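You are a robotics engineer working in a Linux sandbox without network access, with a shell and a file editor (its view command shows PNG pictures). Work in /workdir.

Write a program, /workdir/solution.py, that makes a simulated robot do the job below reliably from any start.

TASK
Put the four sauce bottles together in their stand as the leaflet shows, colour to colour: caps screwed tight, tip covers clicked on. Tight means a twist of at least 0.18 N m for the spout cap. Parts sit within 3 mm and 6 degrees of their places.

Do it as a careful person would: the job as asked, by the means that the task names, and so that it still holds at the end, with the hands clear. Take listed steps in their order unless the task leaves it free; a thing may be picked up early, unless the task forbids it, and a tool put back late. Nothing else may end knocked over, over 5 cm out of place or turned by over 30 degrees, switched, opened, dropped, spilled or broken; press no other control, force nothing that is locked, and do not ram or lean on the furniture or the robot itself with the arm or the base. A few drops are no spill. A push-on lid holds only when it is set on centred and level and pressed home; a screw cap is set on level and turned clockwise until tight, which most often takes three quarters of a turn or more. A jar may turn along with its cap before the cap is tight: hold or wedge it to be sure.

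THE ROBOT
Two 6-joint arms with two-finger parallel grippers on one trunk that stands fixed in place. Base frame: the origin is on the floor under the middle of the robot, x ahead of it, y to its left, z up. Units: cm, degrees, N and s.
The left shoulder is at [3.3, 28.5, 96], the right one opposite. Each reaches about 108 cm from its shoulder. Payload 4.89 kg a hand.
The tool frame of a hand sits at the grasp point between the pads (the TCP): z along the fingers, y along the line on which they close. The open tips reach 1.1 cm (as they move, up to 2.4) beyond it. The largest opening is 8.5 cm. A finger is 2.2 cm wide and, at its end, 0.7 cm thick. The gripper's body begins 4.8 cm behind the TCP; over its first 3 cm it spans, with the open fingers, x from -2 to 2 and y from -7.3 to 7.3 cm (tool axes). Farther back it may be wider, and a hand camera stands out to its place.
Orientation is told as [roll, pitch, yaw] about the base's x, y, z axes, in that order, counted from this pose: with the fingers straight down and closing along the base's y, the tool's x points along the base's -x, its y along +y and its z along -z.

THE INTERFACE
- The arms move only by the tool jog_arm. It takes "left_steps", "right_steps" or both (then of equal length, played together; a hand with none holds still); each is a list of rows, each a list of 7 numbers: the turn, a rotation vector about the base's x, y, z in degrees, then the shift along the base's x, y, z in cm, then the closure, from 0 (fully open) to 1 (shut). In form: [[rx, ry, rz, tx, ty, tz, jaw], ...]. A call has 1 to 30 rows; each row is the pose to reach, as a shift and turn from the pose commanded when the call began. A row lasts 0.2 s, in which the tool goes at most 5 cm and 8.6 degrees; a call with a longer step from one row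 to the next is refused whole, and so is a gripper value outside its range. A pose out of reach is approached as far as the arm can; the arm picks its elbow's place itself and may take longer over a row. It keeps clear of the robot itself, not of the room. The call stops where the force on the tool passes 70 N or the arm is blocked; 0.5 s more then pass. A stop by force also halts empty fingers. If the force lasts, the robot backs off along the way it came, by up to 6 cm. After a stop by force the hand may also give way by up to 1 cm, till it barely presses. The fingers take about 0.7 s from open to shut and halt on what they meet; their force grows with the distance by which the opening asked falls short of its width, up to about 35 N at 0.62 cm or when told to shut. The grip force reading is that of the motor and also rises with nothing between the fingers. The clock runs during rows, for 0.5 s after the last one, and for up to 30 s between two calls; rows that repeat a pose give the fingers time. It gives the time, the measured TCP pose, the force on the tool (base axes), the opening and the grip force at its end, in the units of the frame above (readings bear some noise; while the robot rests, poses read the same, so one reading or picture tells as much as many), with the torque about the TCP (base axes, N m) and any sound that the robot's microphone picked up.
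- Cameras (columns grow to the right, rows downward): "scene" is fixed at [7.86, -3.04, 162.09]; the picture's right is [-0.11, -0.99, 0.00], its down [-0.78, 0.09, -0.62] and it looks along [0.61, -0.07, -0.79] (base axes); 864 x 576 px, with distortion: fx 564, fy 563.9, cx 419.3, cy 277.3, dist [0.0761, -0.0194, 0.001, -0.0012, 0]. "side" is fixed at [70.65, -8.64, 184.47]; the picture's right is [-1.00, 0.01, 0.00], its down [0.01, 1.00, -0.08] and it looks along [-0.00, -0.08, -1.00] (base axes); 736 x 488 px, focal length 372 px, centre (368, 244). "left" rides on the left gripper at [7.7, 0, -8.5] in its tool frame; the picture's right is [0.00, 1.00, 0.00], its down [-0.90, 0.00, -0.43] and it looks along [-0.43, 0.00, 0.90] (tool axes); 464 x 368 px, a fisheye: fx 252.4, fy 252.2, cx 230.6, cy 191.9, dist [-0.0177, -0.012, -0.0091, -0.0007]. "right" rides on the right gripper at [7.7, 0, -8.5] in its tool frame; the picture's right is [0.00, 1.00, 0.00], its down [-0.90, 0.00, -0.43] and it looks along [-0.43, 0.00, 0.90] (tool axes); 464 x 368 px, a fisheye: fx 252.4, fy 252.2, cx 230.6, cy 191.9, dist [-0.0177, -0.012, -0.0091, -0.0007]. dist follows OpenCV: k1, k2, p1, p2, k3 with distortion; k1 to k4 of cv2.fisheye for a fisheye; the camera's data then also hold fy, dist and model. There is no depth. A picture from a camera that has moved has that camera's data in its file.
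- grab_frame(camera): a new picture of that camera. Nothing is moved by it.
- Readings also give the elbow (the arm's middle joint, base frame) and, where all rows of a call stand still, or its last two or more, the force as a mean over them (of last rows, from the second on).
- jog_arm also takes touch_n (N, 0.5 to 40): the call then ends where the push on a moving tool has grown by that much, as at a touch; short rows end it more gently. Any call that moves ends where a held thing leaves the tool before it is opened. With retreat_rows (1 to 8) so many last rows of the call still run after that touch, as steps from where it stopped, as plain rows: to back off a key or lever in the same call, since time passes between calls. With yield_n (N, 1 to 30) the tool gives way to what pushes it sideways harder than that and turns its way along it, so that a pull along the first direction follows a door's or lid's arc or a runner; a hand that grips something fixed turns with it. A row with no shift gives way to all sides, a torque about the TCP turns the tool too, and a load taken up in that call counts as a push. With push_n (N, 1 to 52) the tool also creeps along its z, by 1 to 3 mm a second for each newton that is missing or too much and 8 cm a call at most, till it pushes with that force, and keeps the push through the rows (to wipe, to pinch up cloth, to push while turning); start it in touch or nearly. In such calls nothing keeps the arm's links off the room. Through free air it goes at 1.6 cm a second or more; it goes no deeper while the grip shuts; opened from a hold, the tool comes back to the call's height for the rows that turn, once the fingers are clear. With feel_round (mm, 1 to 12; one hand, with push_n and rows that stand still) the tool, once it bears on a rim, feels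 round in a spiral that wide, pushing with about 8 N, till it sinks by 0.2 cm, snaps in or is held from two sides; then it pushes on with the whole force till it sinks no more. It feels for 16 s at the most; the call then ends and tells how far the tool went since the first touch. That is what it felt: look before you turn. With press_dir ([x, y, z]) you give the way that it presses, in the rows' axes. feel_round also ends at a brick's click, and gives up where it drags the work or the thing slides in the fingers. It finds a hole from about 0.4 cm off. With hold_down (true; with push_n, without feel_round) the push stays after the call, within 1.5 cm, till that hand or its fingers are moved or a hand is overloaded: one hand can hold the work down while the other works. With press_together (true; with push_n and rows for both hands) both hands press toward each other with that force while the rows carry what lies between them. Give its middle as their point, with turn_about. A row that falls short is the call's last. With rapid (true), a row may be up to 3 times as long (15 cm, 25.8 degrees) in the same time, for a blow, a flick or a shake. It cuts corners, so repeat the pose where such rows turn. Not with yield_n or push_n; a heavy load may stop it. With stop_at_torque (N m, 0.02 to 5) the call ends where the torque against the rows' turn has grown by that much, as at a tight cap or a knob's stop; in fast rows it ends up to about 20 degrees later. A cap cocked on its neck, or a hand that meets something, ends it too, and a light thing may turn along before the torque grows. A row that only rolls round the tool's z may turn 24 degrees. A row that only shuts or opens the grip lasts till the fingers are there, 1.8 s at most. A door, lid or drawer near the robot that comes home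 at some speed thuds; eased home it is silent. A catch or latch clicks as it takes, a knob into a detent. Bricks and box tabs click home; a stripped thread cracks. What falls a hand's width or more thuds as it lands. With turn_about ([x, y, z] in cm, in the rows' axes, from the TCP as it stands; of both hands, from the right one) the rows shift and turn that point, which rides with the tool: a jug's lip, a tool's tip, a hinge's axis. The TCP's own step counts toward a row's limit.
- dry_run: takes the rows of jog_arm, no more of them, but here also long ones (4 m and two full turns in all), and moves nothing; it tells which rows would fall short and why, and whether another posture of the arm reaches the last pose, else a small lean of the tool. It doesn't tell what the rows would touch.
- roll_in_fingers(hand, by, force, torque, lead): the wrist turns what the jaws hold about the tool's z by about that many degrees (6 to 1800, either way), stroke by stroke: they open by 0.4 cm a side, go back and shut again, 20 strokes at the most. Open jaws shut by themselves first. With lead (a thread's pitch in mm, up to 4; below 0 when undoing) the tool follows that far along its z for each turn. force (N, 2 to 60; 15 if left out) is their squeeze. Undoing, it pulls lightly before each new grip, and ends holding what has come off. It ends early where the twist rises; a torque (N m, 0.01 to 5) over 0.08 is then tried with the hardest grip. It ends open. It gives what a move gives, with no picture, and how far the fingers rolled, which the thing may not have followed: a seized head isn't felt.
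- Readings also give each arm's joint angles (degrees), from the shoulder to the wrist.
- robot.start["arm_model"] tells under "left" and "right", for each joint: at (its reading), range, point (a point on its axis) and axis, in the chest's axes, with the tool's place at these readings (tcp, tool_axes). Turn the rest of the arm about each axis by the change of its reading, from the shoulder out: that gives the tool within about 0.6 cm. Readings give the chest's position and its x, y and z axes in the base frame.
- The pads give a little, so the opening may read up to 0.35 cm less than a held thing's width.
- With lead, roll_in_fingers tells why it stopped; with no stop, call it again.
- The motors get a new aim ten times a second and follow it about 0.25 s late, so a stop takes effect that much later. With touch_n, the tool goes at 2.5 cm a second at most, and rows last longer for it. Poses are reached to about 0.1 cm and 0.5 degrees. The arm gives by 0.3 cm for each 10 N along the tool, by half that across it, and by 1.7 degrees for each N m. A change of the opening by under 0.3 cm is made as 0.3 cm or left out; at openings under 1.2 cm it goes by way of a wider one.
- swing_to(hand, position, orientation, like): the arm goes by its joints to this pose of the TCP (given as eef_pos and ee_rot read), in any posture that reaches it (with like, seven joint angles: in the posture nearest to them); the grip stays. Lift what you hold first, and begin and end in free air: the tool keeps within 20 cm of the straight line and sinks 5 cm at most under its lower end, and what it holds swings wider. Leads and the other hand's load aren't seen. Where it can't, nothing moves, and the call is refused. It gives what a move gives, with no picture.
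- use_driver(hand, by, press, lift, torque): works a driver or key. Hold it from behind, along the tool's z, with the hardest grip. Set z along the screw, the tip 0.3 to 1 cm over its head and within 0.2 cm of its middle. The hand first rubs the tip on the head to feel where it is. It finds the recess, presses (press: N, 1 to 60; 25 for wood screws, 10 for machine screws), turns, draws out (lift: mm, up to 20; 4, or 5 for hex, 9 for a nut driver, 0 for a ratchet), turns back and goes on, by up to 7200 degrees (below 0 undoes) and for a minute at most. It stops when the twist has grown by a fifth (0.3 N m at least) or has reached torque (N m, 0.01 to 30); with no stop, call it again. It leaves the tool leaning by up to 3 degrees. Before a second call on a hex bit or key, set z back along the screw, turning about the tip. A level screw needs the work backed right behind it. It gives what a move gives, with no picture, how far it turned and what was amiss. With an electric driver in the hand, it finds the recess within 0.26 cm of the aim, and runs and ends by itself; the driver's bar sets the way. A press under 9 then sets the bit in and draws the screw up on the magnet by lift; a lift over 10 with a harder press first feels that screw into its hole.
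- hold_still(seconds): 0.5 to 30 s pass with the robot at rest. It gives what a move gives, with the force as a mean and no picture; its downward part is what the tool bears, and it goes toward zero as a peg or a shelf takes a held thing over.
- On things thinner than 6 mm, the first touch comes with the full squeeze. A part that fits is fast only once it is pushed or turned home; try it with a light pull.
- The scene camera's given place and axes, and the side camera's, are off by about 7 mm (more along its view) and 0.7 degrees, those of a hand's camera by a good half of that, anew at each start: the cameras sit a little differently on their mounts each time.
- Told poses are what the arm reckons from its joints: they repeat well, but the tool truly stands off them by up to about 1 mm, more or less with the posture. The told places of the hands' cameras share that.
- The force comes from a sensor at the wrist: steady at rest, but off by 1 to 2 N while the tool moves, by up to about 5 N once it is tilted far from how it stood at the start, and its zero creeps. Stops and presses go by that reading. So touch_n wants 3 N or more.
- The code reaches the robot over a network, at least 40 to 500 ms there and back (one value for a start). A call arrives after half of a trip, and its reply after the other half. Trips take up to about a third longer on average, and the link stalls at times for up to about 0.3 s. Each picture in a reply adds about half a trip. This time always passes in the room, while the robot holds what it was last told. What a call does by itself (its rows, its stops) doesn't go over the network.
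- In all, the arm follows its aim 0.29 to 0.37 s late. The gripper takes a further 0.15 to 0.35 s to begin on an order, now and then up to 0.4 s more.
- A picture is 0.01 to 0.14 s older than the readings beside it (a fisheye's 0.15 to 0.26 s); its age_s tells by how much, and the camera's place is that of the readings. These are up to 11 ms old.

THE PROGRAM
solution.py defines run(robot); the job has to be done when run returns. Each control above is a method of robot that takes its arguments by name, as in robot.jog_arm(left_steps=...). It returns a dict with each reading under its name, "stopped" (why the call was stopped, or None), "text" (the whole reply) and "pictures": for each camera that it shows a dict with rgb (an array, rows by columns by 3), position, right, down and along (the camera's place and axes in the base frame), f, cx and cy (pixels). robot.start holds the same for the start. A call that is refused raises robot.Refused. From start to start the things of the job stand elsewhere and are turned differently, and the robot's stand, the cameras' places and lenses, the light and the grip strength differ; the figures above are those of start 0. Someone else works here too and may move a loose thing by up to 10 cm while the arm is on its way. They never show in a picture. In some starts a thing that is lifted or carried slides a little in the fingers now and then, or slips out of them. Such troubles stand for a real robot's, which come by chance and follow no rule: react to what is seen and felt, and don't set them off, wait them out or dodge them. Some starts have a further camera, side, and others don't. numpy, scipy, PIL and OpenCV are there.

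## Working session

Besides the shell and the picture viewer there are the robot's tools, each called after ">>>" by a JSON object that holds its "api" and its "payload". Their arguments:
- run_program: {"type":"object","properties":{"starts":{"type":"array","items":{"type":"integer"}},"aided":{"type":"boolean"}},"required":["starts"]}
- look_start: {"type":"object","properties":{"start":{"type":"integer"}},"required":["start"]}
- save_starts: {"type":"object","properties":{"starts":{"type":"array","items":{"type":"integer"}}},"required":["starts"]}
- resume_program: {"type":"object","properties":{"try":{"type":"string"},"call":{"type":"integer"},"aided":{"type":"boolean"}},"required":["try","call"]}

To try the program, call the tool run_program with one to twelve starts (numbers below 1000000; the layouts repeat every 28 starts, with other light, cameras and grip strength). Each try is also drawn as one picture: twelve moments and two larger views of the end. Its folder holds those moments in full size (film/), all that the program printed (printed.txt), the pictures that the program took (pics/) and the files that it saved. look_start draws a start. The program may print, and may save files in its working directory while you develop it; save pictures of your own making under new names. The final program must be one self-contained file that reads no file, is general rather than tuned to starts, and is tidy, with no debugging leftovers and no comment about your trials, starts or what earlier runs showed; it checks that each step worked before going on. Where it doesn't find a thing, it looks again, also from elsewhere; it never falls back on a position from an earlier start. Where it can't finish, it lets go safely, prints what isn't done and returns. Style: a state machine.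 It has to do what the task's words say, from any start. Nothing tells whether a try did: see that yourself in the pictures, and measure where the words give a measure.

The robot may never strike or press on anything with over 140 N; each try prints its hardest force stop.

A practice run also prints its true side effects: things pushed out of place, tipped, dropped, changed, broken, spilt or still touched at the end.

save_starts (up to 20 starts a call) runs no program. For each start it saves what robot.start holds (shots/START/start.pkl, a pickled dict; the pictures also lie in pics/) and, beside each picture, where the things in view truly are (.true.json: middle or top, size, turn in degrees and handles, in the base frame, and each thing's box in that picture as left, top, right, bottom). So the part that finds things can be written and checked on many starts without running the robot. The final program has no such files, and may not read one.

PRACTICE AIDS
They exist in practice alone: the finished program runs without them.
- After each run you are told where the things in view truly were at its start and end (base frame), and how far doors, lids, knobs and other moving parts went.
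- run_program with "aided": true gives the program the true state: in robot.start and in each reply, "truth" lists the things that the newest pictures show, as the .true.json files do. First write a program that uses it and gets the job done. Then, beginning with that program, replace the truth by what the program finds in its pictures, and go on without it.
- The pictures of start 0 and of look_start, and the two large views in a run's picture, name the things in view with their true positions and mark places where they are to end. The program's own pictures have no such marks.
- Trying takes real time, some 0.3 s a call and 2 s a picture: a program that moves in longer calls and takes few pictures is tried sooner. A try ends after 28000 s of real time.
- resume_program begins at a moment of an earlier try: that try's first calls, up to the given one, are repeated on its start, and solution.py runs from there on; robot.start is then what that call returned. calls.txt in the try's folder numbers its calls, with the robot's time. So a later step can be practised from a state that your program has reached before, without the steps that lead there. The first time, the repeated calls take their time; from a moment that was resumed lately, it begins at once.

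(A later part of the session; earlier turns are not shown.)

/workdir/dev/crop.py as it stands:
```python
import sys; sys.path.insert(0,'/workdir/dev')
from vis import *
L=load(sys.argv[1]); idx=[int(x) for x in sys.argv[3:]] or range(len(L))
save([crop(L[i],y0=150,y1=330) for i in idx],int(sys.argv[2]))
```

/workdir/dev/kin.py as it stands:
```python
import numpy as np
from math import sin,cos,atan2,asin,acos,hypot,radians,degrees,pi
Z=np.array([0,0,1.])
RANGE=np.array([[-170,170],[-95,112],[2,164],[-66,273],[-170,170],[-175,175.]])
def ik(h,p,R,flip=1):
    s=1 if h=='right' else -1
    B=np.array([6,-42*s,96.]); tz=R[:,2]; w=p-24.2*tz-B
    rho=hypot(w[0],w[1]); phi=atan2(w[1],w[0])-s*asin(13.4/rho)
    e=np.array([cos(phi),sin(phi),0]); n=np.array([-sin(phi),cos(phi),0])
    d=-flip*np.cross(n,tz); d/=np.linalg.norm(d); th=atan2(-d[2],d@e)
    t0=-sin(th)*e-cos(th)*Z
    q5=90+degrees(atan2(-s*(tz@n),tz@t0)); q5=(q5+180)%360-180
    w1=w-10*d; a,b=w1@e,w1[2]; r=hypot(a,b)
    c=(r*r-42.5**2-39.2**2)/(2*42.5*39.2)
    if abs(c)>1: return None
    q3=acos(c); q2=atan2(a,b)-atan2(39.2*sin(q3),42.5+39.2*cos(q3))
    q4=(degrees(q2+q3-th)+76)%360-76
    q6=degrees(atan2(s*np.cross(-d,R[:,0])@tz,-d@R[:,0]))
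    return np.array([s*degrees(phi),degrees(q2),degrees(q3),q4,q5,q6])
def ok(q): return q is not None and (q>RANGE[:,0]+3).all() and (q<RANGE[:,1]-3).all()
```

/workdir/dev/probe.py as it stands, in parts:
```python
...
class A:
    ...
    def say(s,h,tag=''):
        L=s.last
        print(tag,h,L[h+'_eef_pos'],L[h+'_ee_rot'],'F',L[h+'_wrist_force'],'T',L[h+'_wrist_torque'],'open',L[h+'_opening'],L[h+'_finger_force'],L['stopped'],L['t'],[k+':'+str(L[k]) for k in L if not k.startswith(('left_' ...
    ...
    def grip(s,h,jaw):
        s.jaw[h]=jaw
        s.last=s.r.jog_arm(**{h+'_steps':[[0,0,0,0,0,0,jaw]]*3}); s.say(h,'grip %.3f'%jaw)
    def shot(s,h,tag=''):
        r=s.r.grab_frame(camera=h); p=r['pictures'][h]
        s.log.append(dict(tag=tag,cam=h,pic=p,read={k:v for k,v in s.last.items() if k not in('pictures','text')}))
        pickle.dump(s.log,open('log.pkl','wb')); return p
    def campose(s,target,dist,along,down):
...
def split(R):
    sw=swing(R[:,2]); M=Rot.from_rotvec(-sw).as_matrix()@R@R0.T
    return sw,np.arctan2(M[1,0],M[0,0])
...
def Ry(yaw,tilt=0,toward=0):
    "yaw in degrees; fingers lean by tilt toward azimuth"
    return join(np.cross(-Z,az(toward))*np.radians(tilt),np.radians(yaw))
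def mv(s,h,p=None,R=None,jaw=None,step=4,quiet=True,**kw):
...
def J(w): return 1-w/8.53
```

View /workdir/tmp/a.png

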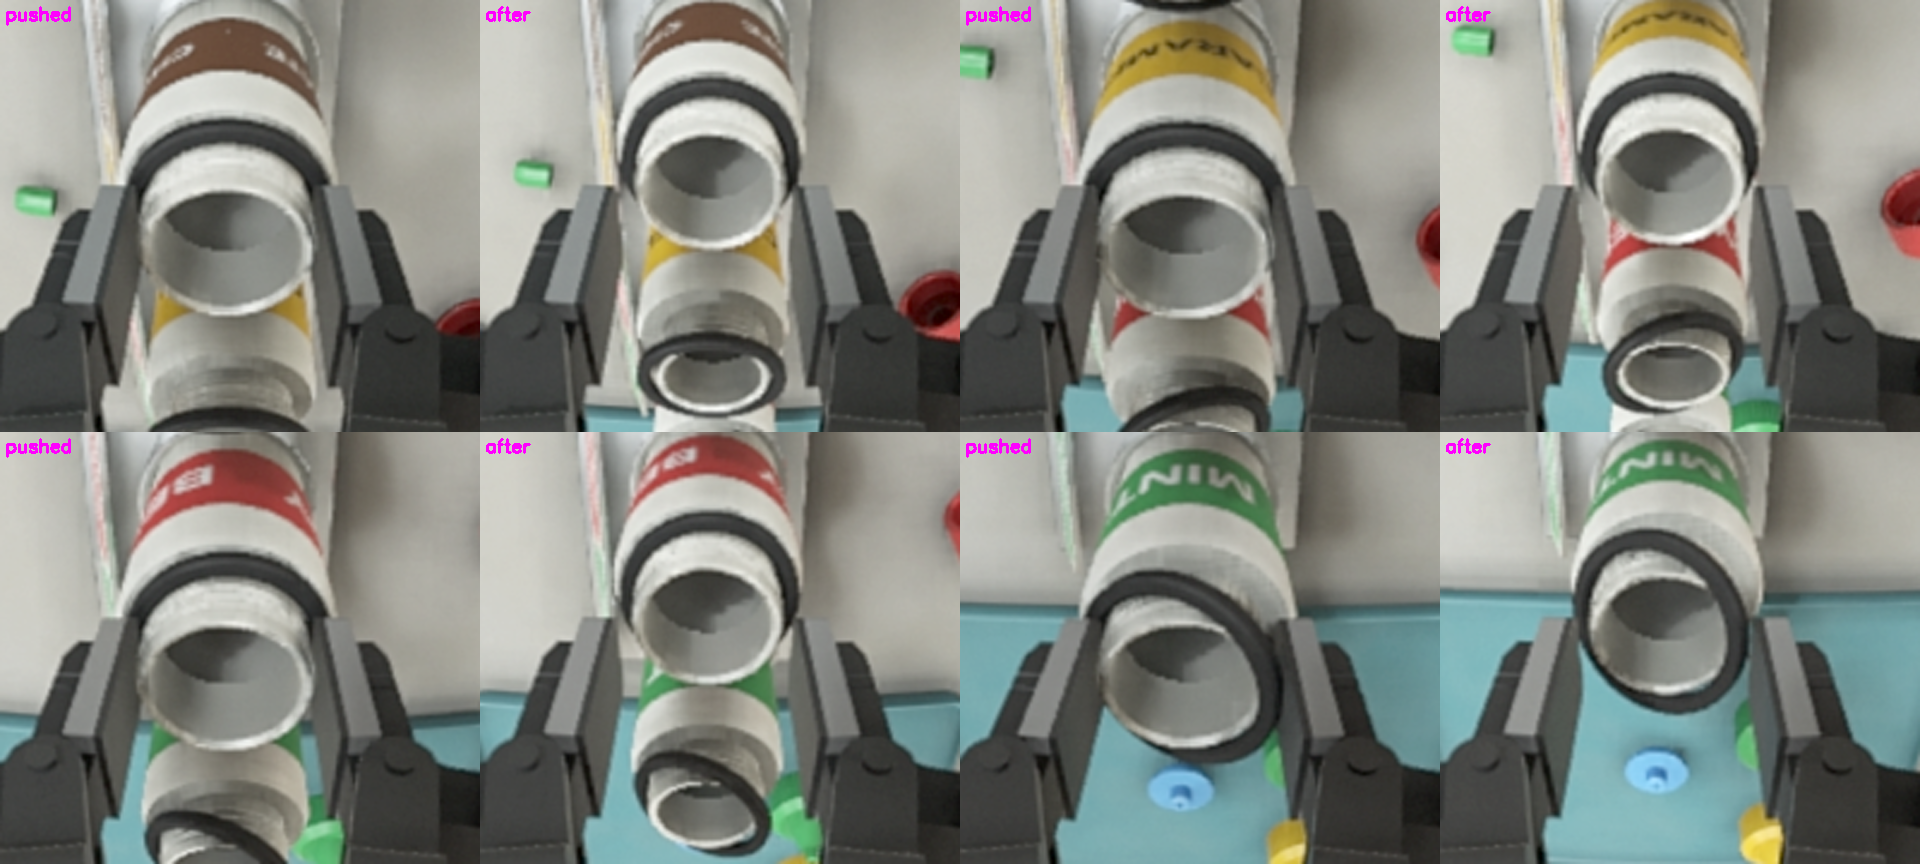

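```bash
cd /workdir; cat >> dev/probe.py <<'E'
N=[np.array(x) for x in ([58.97,1.1,86],[63.97,-3.85,86],[69.0,-8.87,86],[73.97,-13.97,86])]
def extra(L): return [l for l in L['text'].split('\n') if not l.startswith(('left_','right_','chest','t:','left joints','right joints'))]
def press(a,h,dz,n,fmax,d=None):
    d=-Z if d is None else d
    for k in range(n):
        a.last=a.r.jog_arm(**{h+'_steps':[[0,0,0,*[float(x) for x in d*dz],a.jaw[h]]]*2}); L=a.last
        print('  ',L[h+'_eef_pos'],L[h+'_wrist_force'],extra(L))
        if L[h+'_wrist_force'][2]>fmax: break
E
cat > solution.py <<'E'
import sys; sys.path.insert(0,'/workdir/dev')
from probe import *
def run(robot):
    a=A(robot); R=Ry(45); h='right'
    VV=np.array([[62.1,-25.6,72],[86.5,-27.5,72.6],[76.3,-43,72]])
    for i,err in enumerate((0*U,0.15*U,0.3*V)):
        g=VV[i]+Z*(1.05+2.45)
        a.mv(h,g*[1,1,0]+Z*95,R,jaw=J(3)); a.mv(h,g,R); a.grip(h,1); a.mv(h,g*[1,1,0]+Z*95,R)
        n=N[i]+err+Z*3.5
        a.mv(h,n+Z*5,R); a.mv(h,n+Z*0.3,R); a.shot(h,'above')
        press(a,h,0.2,12,15)
        a.shot(h,'down')
        a.grip(h,J(3)); a.mv(h,n+Z*2,R); a.shot(h,'after')
        a.mv(h,n+Z*6,R)
E
```

```text
(no output)
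```

>>> {"api": "resume_program", "payload": {"try": "012_start0", "call": 182}}

```text
start 0: the program ran to its end; ended at 324 s after 72 calls; force stops 0; side effects: none; picture: runs/013_start0/film.png
truly, at the start (base frame, cm): bottle stand middle [66.0, -7.0, 74.4], turned -45.0 degrees; chocolate bottle middle [46.9, 17.7, 79.1], turned -45.0 degrees; neck seal middle [38.0, 16.0, 73.6], turned -45.0 degrees; drip valve middle [62.1, -25.6, 73.0], turned 165.0 degrees; caramel bottle middle [64.9, 8.7, 78.5], turned 49.0 degrees; neck seal middle [44.4, 9.6, 73.6], turned -45.0 degrees; drip valve middle [86.5, -27.5, 73.6], turned -45.0 degrees; berry bottle middle [53.5, -15.3, 78.5], turned 121.0 degrees; neck seal middle [36.6, 8.2, 73.6], turned -45.0 degrees; drip valve middle [76.3, -43.0, 73.0], turned -115.0 degrees; mint bottle middle [51.2, -5.9, 78.5], turned -128.0 degrees; neck seal middle [43.7, 1.8, 73.6], turned -45.0 degrees; drip valve middle [94.5, -45.8, 73.0], turned -3.0 degrees; spout cap middle [100.8, -42.3, 73.7], turned -49.0 degrees; tip cover middle [70.1, -36.2, 72.7], turned 132.0 degrees; spout cap middle [96.0, -26.4, 75.3], turned -45.0 degrees
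truly, at the end (base frame, cm): bottle stand middle [66.0, -7.0, 74.4], turned -45.0 degrees; chocolate bottle middle [59.0, 1.1, 79.5], turned -45.0 degrees; neck seal middle [73.8, -14.1, 85.6], turned -51.0 degrees; drip valve middle [59.0, 1.2, 86.3], turned 165.0 degrees; caramel bottle middle [64.1, -3.9, 79.5], turned 50.0 degrees; neck seal middle [59.1, 1.1, 84.4], turned -45.0 degrees; drip valve middle [64.1, -4.0, 86.3], turned -45.0 degrees; berry bottle middle [69.1, -8.9, 79.5], turned 121.0 degrees; neck seal middle [69.2, -8.9, 84.4], turned -45.0 degrees; drip valve middle [69.1, -8.8, 86.3], turned -116.0 degrees; mint bottle middle [74.0, -14.0, 79.5], turned -124.0 degrees; neck seal middle [64.1, -3.9, 84.5], turned -48.0 degrees; drip valve middle [94.5, -45.8, 73.0], turned -3.0 degrees; spout cap middle [100.8, -42.3, 73.7], turned -49.0 degrees; tip cover middle [70.1, -36.2, 72.7], turned 132.0 degrees; spout cap middle [96.0, -26.4, 75.3], turned -45.0 degrees
grip 1.000 right [62.13, -25.6, 75.48] [0.1, 0.1, 44.9] F [0.0, 0.2, -0.3] T [-0.03, 0.0, 0.03] open 1.19 34.9 None 239.6 []
   [59.01, 1.07, 89.64] [0.3, 0.3, 0.3] []
   [59.02, 1.08, 89.44] [0.2, 0.6, -0.1] []
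   [59.01, 1.09, 89.23] [0.1, 0.3, 0.0] []
   [59.03, 1.11, 89.04] [-0.4, 0.6, 0.0] []
   [59.0, 1.09, 88.84] [-0.4, 0.4, -0.1] []
   [59.03, 1.11, 88.75] [-0.3, 0.3, 2.9] []
   [59.03, 1.12, 88.71] [-0.3, 0.5, 5.0] []
   [59.06, 1.14, 88.62] [-0.4, 0.1, 7.7] []
   [59.02, 1.14, 88.49] [-0.1, 0.0, 10.1] []
   [59.04, 1.13, 88.34] [-1.1, 0.0, 10.9] []
   [59.0, 1.11, 88.28] [-0.1, 0.4, 13.3] []
   [59.03, 1.13, 88.21] [-0.5, 0.1, 16.3] []
grip 0.648 right [59.07, 1.16, 88.6] [-0.1, -0.3, 44.9] F [0.0, 0.5, -0.2] T [-0.07, 0.03, 0.0] open 2.96 0.0 None 261.1 []
grip 1.000 right [86.45, -27.46, 76.13] [-0.1, -0.4, 45.0] F [-0.7, 1.1, 0.7] T [-0.1, -0.06, 0.01] open 1.19 34.9 None 269.3 []
   [64.07, -4.04, 89.6] [-0.4, 0.5, 0.2] []
   [64.06, -4.03, 89.4] [-0.3, 0.5, 0.1] []
   [64.05, -4.01, 89.18] [-0.2, 0.6, 0.0] []
   [64.06, -4.02, 89.0] [0.1, 0.5, 0.0] []
   [64.06, -4.02, 88.86] [-0.5, 0.8, 1.6] []
   [64.08, -3.99, 88.83] [-0.2, 1.1, 6.0] []
   [64.11, -3.96, 88.76] [-0.6, 0.7, 7.2] []
   [64.13, -3.98, 88.56] [-0.4, 1.2, 8.2] []
   [64.15, -3.95, 88.51] [-1.7, 0.6, 12.0] []
   [64.11, -3.97, 88.32] [-1.0, 0.7, 11.6] []
   [64.12, -4.0, 88.26] [-1.4, 1.3, 14.5] []
   [64.14, -4.0, 88.17] [-1.8, 0.8, 17.9] []
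grip 0.648 right [64.16, -3.96, 88.59] [-0.2, -0.2, 45.0] F [-0.1, 0.5, -0.3] T [-0.07, -0.01, 0.01] open 2.96 0.0 None 291.7 []
grip 1.000 right [76.31, -42.97, 75.46] [-0.2, -0.2, 45.0] F [-0.2, 0.8, 0.8] T [-0.13, -0.03, 0.0] open 1.19 34.7 None 300.2 []
   [69.21, -8.69, 89.63] [-0.3, 0.4, 0.3] []
   [69.18, -8.67, 89.46] [-0.3, 0.5, 0.2] []
   [69.2, -8.67, 89.24] [-0.5, 0.9, -0.1] []
   [69.2, -8.68, 89.05] [-0.3, 0.5, -0.1] []
   [69.2, -8.67, 88.84] [0.0, 0.6, 0.0] []
   [69.21, -8.7, 88.76] [-0.5, 0.1, 2.6] []
   [69.22, -8.69, 88.76] [-1.1, 0.0, 6.0] []
   [69.26, -8.68, 88.64] [-1.2, 0.0, 8.6] []
   [69.21, -8.67, 88.52] [-0.8, 0.0, 10.2] []
   [69.26, -8.69, 88.34] [-1.2, -0.5, 10.9] []
   [69.22, -8.68, 88.33] [-0.8, -0.7, 13.1] []
   [69.22, -8.66, 88.22] [-1.1, -0.4, 15.2] []
grip 0.648 right [69.23, -8.68, 88.58] [-0.1, 0.0, 45.0] F [-0.1, 0.6, 2.0] T [-0.05, 0.03, 0.02] open 3.04 0.3 None 321.6 []
```

```bash
cd /workdir; python3 dev/crop.py 013 3; cat runs/013*/calls.txt | tail -1
```

```text
254 323.7 s jog_arm
```

View /workdir/tmp/a.png

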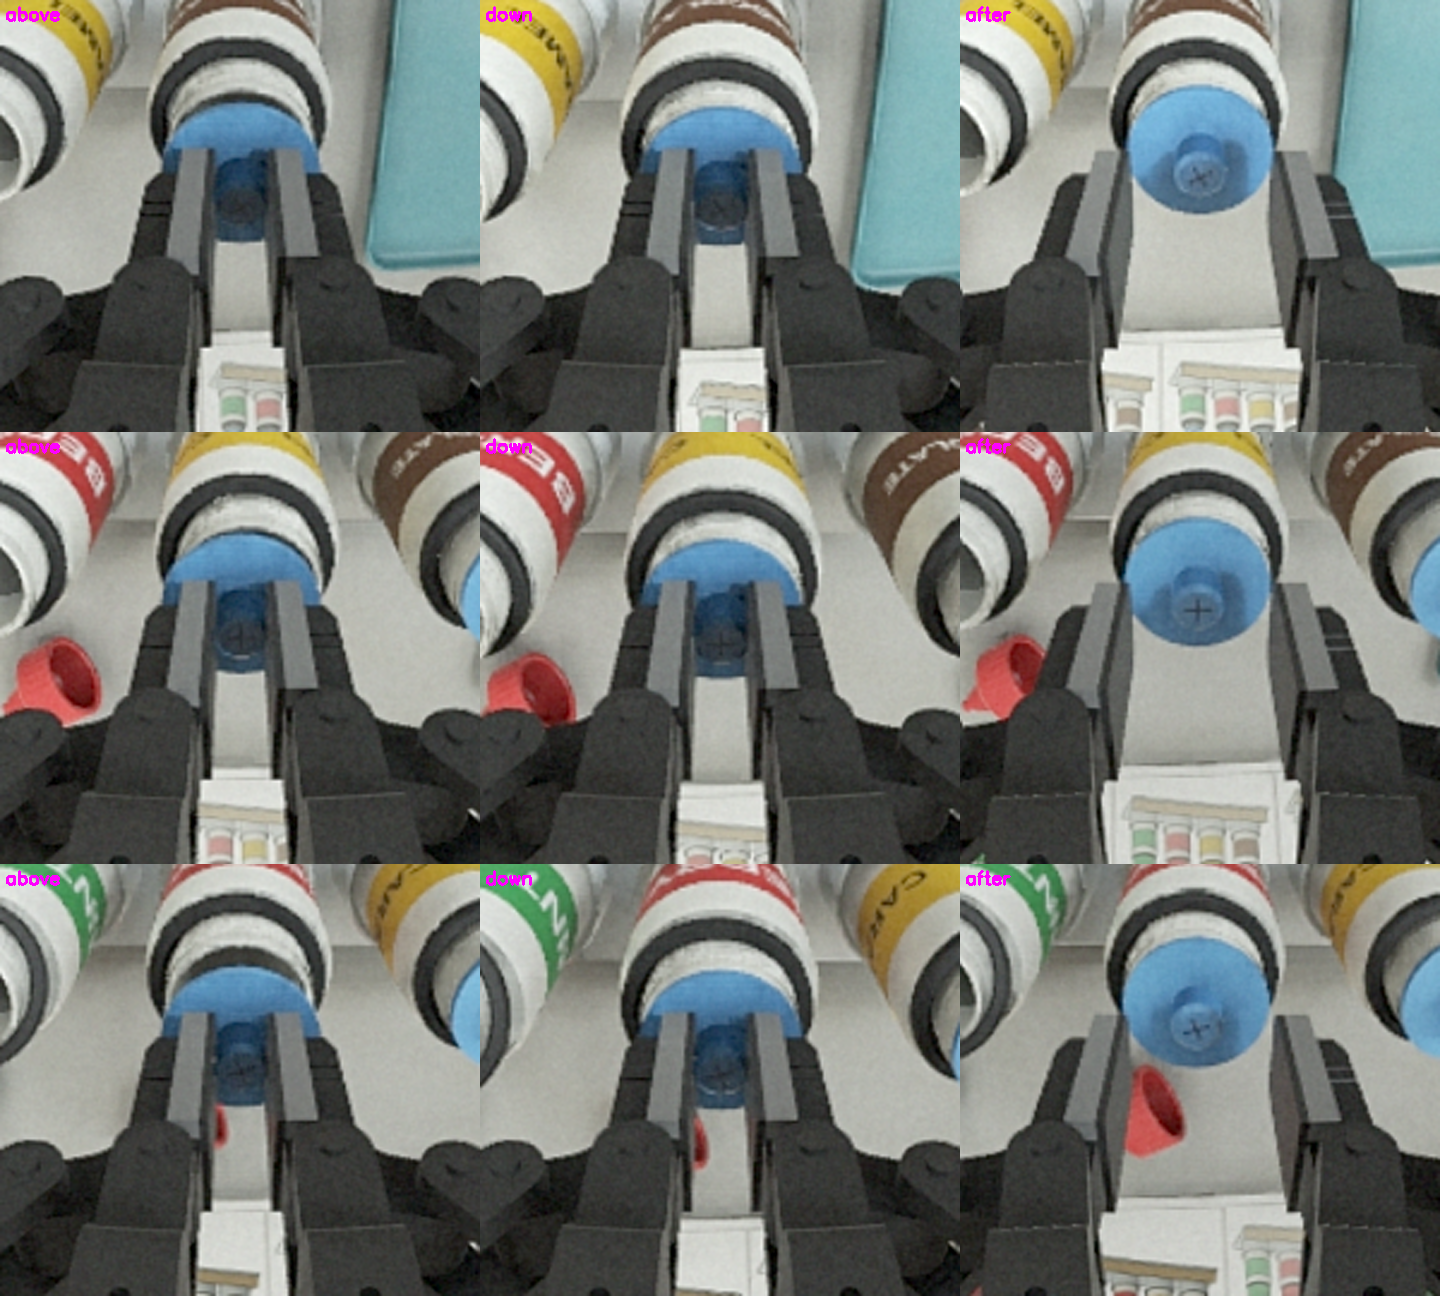

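```bash
cd /workdir; ls; ls dev runs; cat dev/probe.py; cat dev/kin.py; cat solution.py
```

```text
dev
pics
runs
shots
solution.py
start0
tmp
dev:
__pycache__
ba.py
crop.py
kin.py
mont.py
p.sh
probe.py
vis.py

runs:
003_start0
004_start0
005_start0
006_start0
007_start0
008_start0
009_start0
010_start0
011_start0
012_start0
013_start0
import numpy as np, os, sys, pickle, time
from scipy.spatial.transform import Rotation as Rot
R0=np.diag([-1.,1,-1])
def Rof(rpy): return Rot.from_euler('xyz',rpy,degrees=True).as_matrix()@R0
Z=np.array([0,0,1.])
def frame(z,y):
    z=np.array(z,float); z/=np.linalg.norm(z); y=np.array(y,float); y-=z*(z@y); y/=np.linalg.norm(y)
    return np.array([np.cross(y,z),y,z]).T
class A:
    def __init__(s,robot):
        s.r=robot; s.last=robot.start; s.jaw={h:(0 if s.last[h+'_opening']>8.3 else 1) for h in('left','right')}; s.log=[]
    def pose(s,h): return np.array(s.last[h+'_eef_pos']),Rof(s.last[h+'_ee_rot'])
    def say(s,h,tag=''):
        L=s.last
        print(tag,h,L[h+'_eef_pos'],L[h+'_ee_rot'],'F',L[h+'_wrist_force'],'T',L[h+'_wrist_torque'],'open',L[h+'_opening'],L[h+'_finger_force'],L['stopped'],L['t'],[k+':'+str(L[k]) for k in L if not k.startswith(('left_','right_','chest','text','pictures','stopped','t','left joints','right joints'))])
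    def go(s,h,p=None,R=None,jaw=None,step=4,quiet=False,**kw):
        if jaw is not None: s.jaw[h]=jaw
        if p is None: p=s.pose(h)[0]
        if R is None: R=s.pose(h)[1]
        while True:
            p0,Rr=s.pose(h); d=np.array(p)-p0; rv=Rot.from_matrix(R@Rr.T).as_rotvec(degrees=True)
            n=int(max(np.linalg.norm(d)/step,np.linalg.norm(rv)/8))+1
            rows=[list(rv*k/n)+list(d*k/n)+[s.jaw[h]] for k in range(1,min(n,30)+1)]
            s.last=s.r.jog_arm(**{h+'_steps':[[float(x) for x in r] for r in rows]},**kw)
            if n<=30 or s.last['stopped']: break
        if not quiet: s.say(h,str(np.round(p,2)))
    def by(s,h,d,**kw): s.go(h,s.pose(h)[0]+d,**kw)
    def grip(s,h,jaw):
        s.jaw[h]=jaw
        s.last=s.r.jog_arm(**{h+'_steps':[[0,0,0,0,0,0,jaw]]*3}); s.say(h,'grip %.3f'%jaw)
    def shot(s,h,tag=''):
        r=s.r.grab_frame(camera=h); p=r['pictures'][h]
        s.log.append(dict(tag=tag,cam=h,pic=p,read={k:v for k,v in s.last.items() if k not in('pictures','text')}))
        pickle.dump(s.log,open('log.pkl','wb')); return p
    def campose(s,target,dist,along,down):
        along=np.array(along,float); along/=np.linalg.norm(along)
        down=np.array(down,float); down-=along*(along@down); down/=np.linalg.norm(down)
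        right=np.cross(down,along)
        Ct=np.array([[0,1,0],[-0.902,0,-0.4316],[-0.4316,0,0.902]]).T
        R=np.array([right,down,along]).T@Ct.T
        R=Rot.from_matrix(R).as_matrix()
        c=np.array(target)-along*dist
        return c-R@np.array([7.7,0,-8.5]),R
    def cam(s,h,target,dist,along,down,tag=''):
        s.go(h,*s.campose(target,dist,along,down))
        return s.shot(h,tag)
a0=np.radians(-45); U=np.array([np.cos(a0),np.sin(a0),0]); V=np.array([-np.sin(a0),np.cos(a0),0])
O=np.array([66,-7,72.])
T=lambda u,v,z: O+u*U+v*V+z*Z
def tip(w): return 1.1+np.sqrt(5.75**2-(w/2-0.55)**2)-4.4
def az(d): return np.array([np.cos(np.radians(d)),np.sin(np.radians(d)),0])
from kin import ik, ok
def swing(tz):
    ax=np.cross(-Z,tz); s=np.linalg.norm(ax)
    return ax/(s+1e-12)*np.arctan2(s,-tz[2])
def split(R):
    sw=swing(R[:,2]); M=Rot.from_rotvec(-sw).as_matrix()@R@R0.T
    return sw,np.arctan2(M[1,0],M[0,0])
def join(sw,yaw): return (Rot.from_rotvec(sw)*Rot.from_rotvec(yaw*Z)).as_matrix()@R0
def Ry(yaw,tilt=0,toward=0):
    "yaw in degrees; fingers lean by tilt toward azimuth"
    return join(np.cross(-Z,az(toward))*np.radians(tilt),np.radians(yaw))
def mv(s,h,p=None,R=None,jaw=None,step=4,quiet=True,**kw):
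    if jaw is not None: s.jaw[h]=jaw
    p0,Ra=s.pose(h); p=p0 if p is None else np.array(p,float); R=Ra if R is None else R
    s0,y0=split(Ra); s1,y1=split(R); dy=(y1-y0+np.pi)%(2*np.pi)-np.pi
    for d in (dy,dy-np.sign(dy)*2*np.pi):
        n=int(max(np.linalg.norm(p-p0)/step,np.degrees(abs(d)+np.linalg.norm(s1-s0))/8))+1
        W=[(p0+(p-p0)*k/n,join(s0+(s1-s0)*k/n,y0+d*k/n)) for k in range(1,n+1)]
        Q=[ik(h,*w) for w in [(p0,Ra)]+W]
        if all(ok(q) for q in Q[1:]) and (Q[0] is None or np.abs(np.diff(Q,axis=0)).max()<60): break
    else: raise Exception(f'no path {h} {p} {Q[-1]}')
    while W:
        p0,Ra=s.pose(h); part,W=W[:20],W[20:]
        rows=[[float(x) for x in [*Rot.from_matrix(r@Ra.T).as_rotvec(degrees=True),*(q-p0),s.jaw[h]]] for q,r in part]
        s.last=s.r.jog_arm(**{h+'_steps':rows},**kw)
        if s.last['stopped']: break
    if not quiet or s.last['stopped']: s.say(h,str(np.round(p,2)))
A.mv=mv
CUP=[T(u-0.1,0.7,0) for u in(-10.65,-3.55,3.55,10.65)]
PARK={'left':[35,50,108],'right':[35,-50,108]}
def J(w): return 1-w/8.53
N=[np.array(x) for x in ([58.97,1.1,86],[63.97,-3.85,86],[69.0,-8.87,86],[73.97,-13.97,86])]
def extra(L): return [l for l in L['text'].split('\n') if not l.startswith(('left_','right_','chest','t:','left joints','right joints'))]
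def press(a,h,dz,n,fmax,d=None):
    d=-Z if d is None else d
    for k in range(n):
        a.last=a.r.jog_arm(**{h+'_steps':[[0,0,0,*[float(x) for x in d*dz],a.jaw[h]]]*2}); L=a.last
        print('  ',L[h+'_eef_pos'],L[h+'_wrist_force'],extra(L))
        if L[h+'_wrist_force'][2]>fmax: break
import numpy as np
from math import sin,cos,atan2,asin,acos,hypot,radians,degrees,pi
Z=np.array([0,0,1.])
RANGE=np.array([[-170,170],[-95,112],[2,164],[-66,273],[-170,170],[-175,175.]])
def ik(h,p,R,flip=1):
    s=1 if h=='right' else -1
    B=np.array([6,-42*s,96.]); tz=R[:,2]; w=p-24.2*tz-B
    rho=hypot(w[0],w[1]); phi=atan2(w[1],w[0])-s*asin(13.4/rho)
    e=np.array([cos(phi),sin(phi),0]); n=np.array([-sin(phi),cos(phi),0])
    d=-flip*np.cross(n,tz); d/=np.linalg.norm(d); th=atan2(-d[2],d@e)
    t0=-sin(th)*e-cos(th)*Z
    q5=90+degrees(atan2(-s*(tz@n),tz@t0)); q5=(q5+180)%360-180
    w1=w-10*d; a,b=w1@e,w1[2]; r=hypot(a,b)
    c=(r*r-42.5**2-39.2**2)/(2*42.5*39.2)
    if abs(c)>1: return None
    q3=acos(c); q2=atan2(a,b)-atan2(39.2*sin(q3),42.5+39.2*cos(q3))
    q4=(degrees(q2+q3-th)+76)%360-76
    q6=degrees(atan2(s*np.cross(-d,R[:,0])@tz,-d@R[:,0]))
    return np.array([s*degrees(phi),degrees(q2),degrees(q3),q4,q5,q6])
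def ok(q): return q is not None and (q>RANGE[:,0]+3).all() and (q<RANGE[:,1]-3).all()
import sys; sys.path.insert(0,'/workdir/dev')
from probe import *
def run(robot):
    a=A(robot); R=Ry(45); h='right'
    VV=np.array([[62.1,-25.6,72],[86.5,-27.5,72.6],[76.3,-43,72]])
    for i,err in enumerate((0*U,0.15*U,0.3*V)):
        g=VV[i]+Z*(1.05+2.45)
        a.mv(h,g*[1,1,0]+Z*95,R,jaw=J(3)); a.mv(h,g,R); a.grip(h,1); a.mv(h,g*[1,1,0]+Z*95,R)
        n=N[i]+err+Z*3.5
        a.mv(h,n+Z*5,R); a.mv(h,n+Z*0.3,R); a.shot(h,'above')
        press(a,h,0.2,12,15)
        a.shot(h,'down')
        a.grip(h,J(3)); a.mv(h,n+Z*2,R); a.shot(h,'after')
        a.mv(h,n+Z*6,R)
```

```bash
cd /workdir; cat dev/vis.py; cat dev/mont.py dev/crop.py dev/p.sh; ls shots/0 shots/0/pics; cat start0/pics/000_scene.json
```

```text
import numpy as np, cv2, pickle, glob
from scipy.spatial.transform import Rotation as Rot
from scipy.optimize import least_squares
R0=np.diag([-1.,1,-1]); Z=np.array([0,0,1.])
def Rof(rpy): return Rot.from_euler('xyz',rpy,degrees=True).as_matrix()@R0
def unit(v): v=np.asarray(v,float); return v/np.linalg.norm(v,axis=-1,keepdims=True)
class View:
    def __init__(s,p,cal=np.zeros(6)):
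        s.p=p; s.rgb=p['rgb']; s.pos0=np.array(p['position']); s.R0=Rot.from_matrix(np.array([p['right'],p['down'],p['along']]).T).as_matrix()
        s.f=np.array([p['f'],p.get('fy',p['f'])]); s.c=np.array([p['cx'],p['cy']]); s.k=p.get('dist'); s.set(cal)
    def set(s,cal):
        s.pos=s.pos0+s.R0@cal[:3]; s.R=s.R0@Rot.from_rotvec(cal[3:6],degrees=True).as_matrix(); return s
    def dist(s,t): k=s.k; t2=t*t; return t*(1+t2*(k[0]+t2*(k[1]+t2*(k[2]+t2*k[3]))))
    def project(s,P):
        c=(P-s.pos)@s.R; r=np.hypot(c[...,0],c[...,1])+1e-9; t=np.minimum(np.arctan2(r,c[...,2]),1.35)
        return s.c+s.f*c[...,:2]*(s.dist(t)/r)[...,None]
    def rays(s,uv):
        q=(np.asarray(uv,float)-s.c)/s.f; r=np.linalg.norm(q,axis=-1)+1e-9
        T=np.linspace(0,1.3,600); t=np.interp(r,s.dist(T),T)
        return np.concatenate([q*(np.sin(t)/r)[...,None],np.cos(t)[...,None]],-1)@s.R.T
    def onz(s,uv,z):
        d=s.rays(uv); return s.pos+d*((z-s.pos[2])/d[...,2])[...,None]
    def sample(s,uv,img=None):
        img=s.rgb if img is None else img
        return cv2.remap(img,uv[...,0].astype('f4'),uv[...,1].astype('f4'),cv2.INTER_CUBIC)
    def plane(s,o,ex,ey,xr,yr,res):
        x,y=np.meshgrid(np.arange(*xr,res),np.arange(yr[1],yr[0],-res))
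        return s.sample(s.project(np.array(o)+x[...,None]*ex+y[...,None]*ey))
def load(run): return pickle.load(open(glob.glob(f'/workdir/runs/{run}*/log.pkl')[0],'rb'))
def grid(im,xr,yr,res,step=1):
    im=im.copy(); ov=im.copy()
    for x in np.arange(np.ceil(xr[0]/step)*step,xr[1],step):
        c=int(round((x-xr[0])/res)); cv2.line(ov,(c,0),(c,im.shape[0]),(255,0,255),1); cv2.putText(im,'%g'%x,(c+2,12),0,0.4,(255,0,255),1)
    for y in np.arange(np.ceil(yr[0]/step)*step,yr[1],step):
        c=int(round((yr[1]-y)/res)); cv2.line(ov,(0,c),(im.shape[1],c),(255,0,255),1); cv2.putText(im,'%g'%y,(2,c-2),0,0.4,(255,0,255),1)
    return cv2.addWeighted(im,0.7,ov,0.3,0)
def save(ims,cols=None,name='a'):
    ims=list(ims); cols=cols or len(ims)
    H=max(i.shape[0] for i in ims); W=max(i.shape[1] for i in ims)
    ims=[np.pad(i,((0,H-i.shape[0]),(0,W-i.shape[1]),(0,0))) for i in ims]
    while len(ims)%cols: ims.append(ims[0]*0)
    cv2.imwrite(f'/workdir/tmp/{name}.png',np.vstack([np.hstack(ims[r:r+cols]) for r in range(0,len(ims),cols)])[...,::-1])
CAL0={'left':np.array([ 0.279, -0.283,  0.179, -0.297,  0.076, -0.055]),'right':np.array([-0.001,  0.58 ,  0.18,  0.02 , -0.209,  0.079])}
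def V0(e): return View(e['pic'],CAL0[e['cam']])
def tool(e,h): return np.array(e['read'][h+'_eef_pos']),Rof(e['read'][h+'_ee_rot'])
def tip(w): return 1.1+np.sqrt(5.75**2-(w/2-0.55)**2)-4.4
def side(v,o,xr,yr,res,step=0.5):
    "picture on the upright plane through o that faces the camera"
    d=unit((np.array(o)-v.pos)*[1,1,0]); ex=np.cross(d,Z)
    return grid(v.plane(o,ex,Z,xr,yr,res),xr,yr,res,step)
def crop(e,x0=132,x1=332,y0=170,y1=330,S=2.4,g=0.7):
    im=cv2.resize((255*(e['pic']['rgb'][y0:y1,x0:x1]/255)**g).astype('u1'),None,fx=S,fy=S,interpolation=cv2.INTER_CUBIC)
    cv2.putText(im,e['tag'],(5,20),0,0.6,(255,0,255),2); return im
import sys,pickle,cv2,numpy as np,glob
# mont.py run [scale] [cols] [idx...]  -> tmp/a.png
run=sys.argv[1]; sc=float(sys.argv[2]); cols=int(sys.argv[3])
L=pickle.load(open(glob.glob(f'/workdir/runs/{run}*/log.pkl')[0],'rb'))
idx=[int(x) for x in sys.argv[4:]] or range(len(L))
ims=[]
for i in idx:
    im=cv2.resize(L[i]['pic']['rgb'],(int(464*sc),int(368*sc)),interpolation=cv2.INTER_CUBIC)
    cv2.putText(im,f"{i} {L[i]['tag']}",(5,20),0,0.6,(255,0,255),2); ims.append(im)
while len(ims)%cols: ims.append(ims[0]*0)
cv2.imwrite('/workdir/tmp/a.png',np.vstack([np.hstack(ims[r:r+cols]) for r in range(0,len(ims),cols)])[...,::-1])
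import sys; sys.path.insert(0,'/workdir/dev')
from vis import *
L=load(sys.argv[1]); idx=[int(x) for x in sys.argv[3:]] or range(len(L))
save([crop(L[i],y0=150,y1=330) for i in idx],int(sys.argv[2]))
#!/bin/bash
# print the log of a run
cat /workdir/runs/$1*/printed.txt | cut -c1-${2:-220}
shots/0:
pics
start.pkl

shots/0/pics:
000_left.json
000_left.png
000_left.true.json
000_right.json
000_right.png
000_right.true.json
000_scene.json
000_scene.png
000_scene.true.json
000_side.json
000_side.png
000_side.true.json
{"position": [7.86, -3.04, 162.09], "right": [-0.1097, -0.994, 0.0], "down": [-0.7814, 0.0862, -0.618], "along": [0.6143, -0.0678, -0.7862], "f": 564.0, "cx": 419.3, "cy": 277.3, "fy": 563.9, "dist": [0.0761, -0.0194, 0.001, -0.0012, 0], "model": "radial", "age_s": 0.048}
```

View /workdir/start0/pics/000_scene.png

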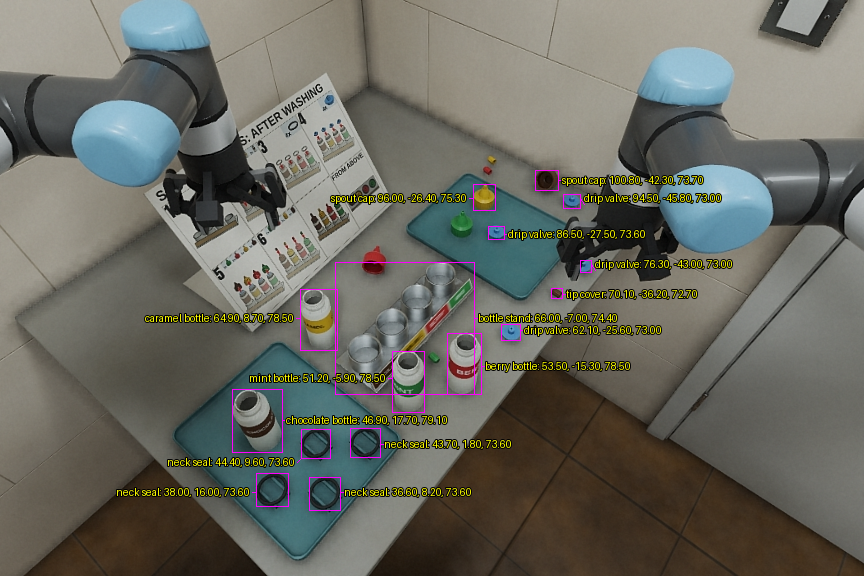

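```bash
cd /workdir; cat > solution.py <<'E'
import sys; sys.path.insert(0,'/workdir/dev')
from probe import *
def run(robot):
    a=A(robot); R=Ry(45); h='right'; a.jaw[h]=J(3)
    g=np.array([96.0,-26.4,72.6+3.0])
    a.mv(h,[80,-25,95],R,jaw=J(6.5)); a.mv(h,g+Z*6,R); a.mv(h,g,R); a.grip(h,1); a.mv(h,g+Z*6,R); a.mv(h,[85,-22,95],R)
    n=np.array([64.1,-3.93,86+3.0])
    a.mv(h,n+Z*6,R); a.mv(h,n+Z*1,R); a.shot(h,'above')
    l='left'
    a.mv(l,*a.campose(n-Z*4,17,-V*0.2+U*0.5+V*0.9-Z*0.75,-Z)) if 0 else None
    press(a,h,0.2,20,8)
    a.shot(h,'down')
    for k in range(12):
        a.last=robot.jog_arm(right_steps=[[0,0,-5*i,0,0,0,1] for i in (1,2,3)]+[[0,0,-15,0,0,0,1]]); a.say(h); print(extra(a.last))
    a.shot(h,'turned')
E
```

```text
(no output)
```

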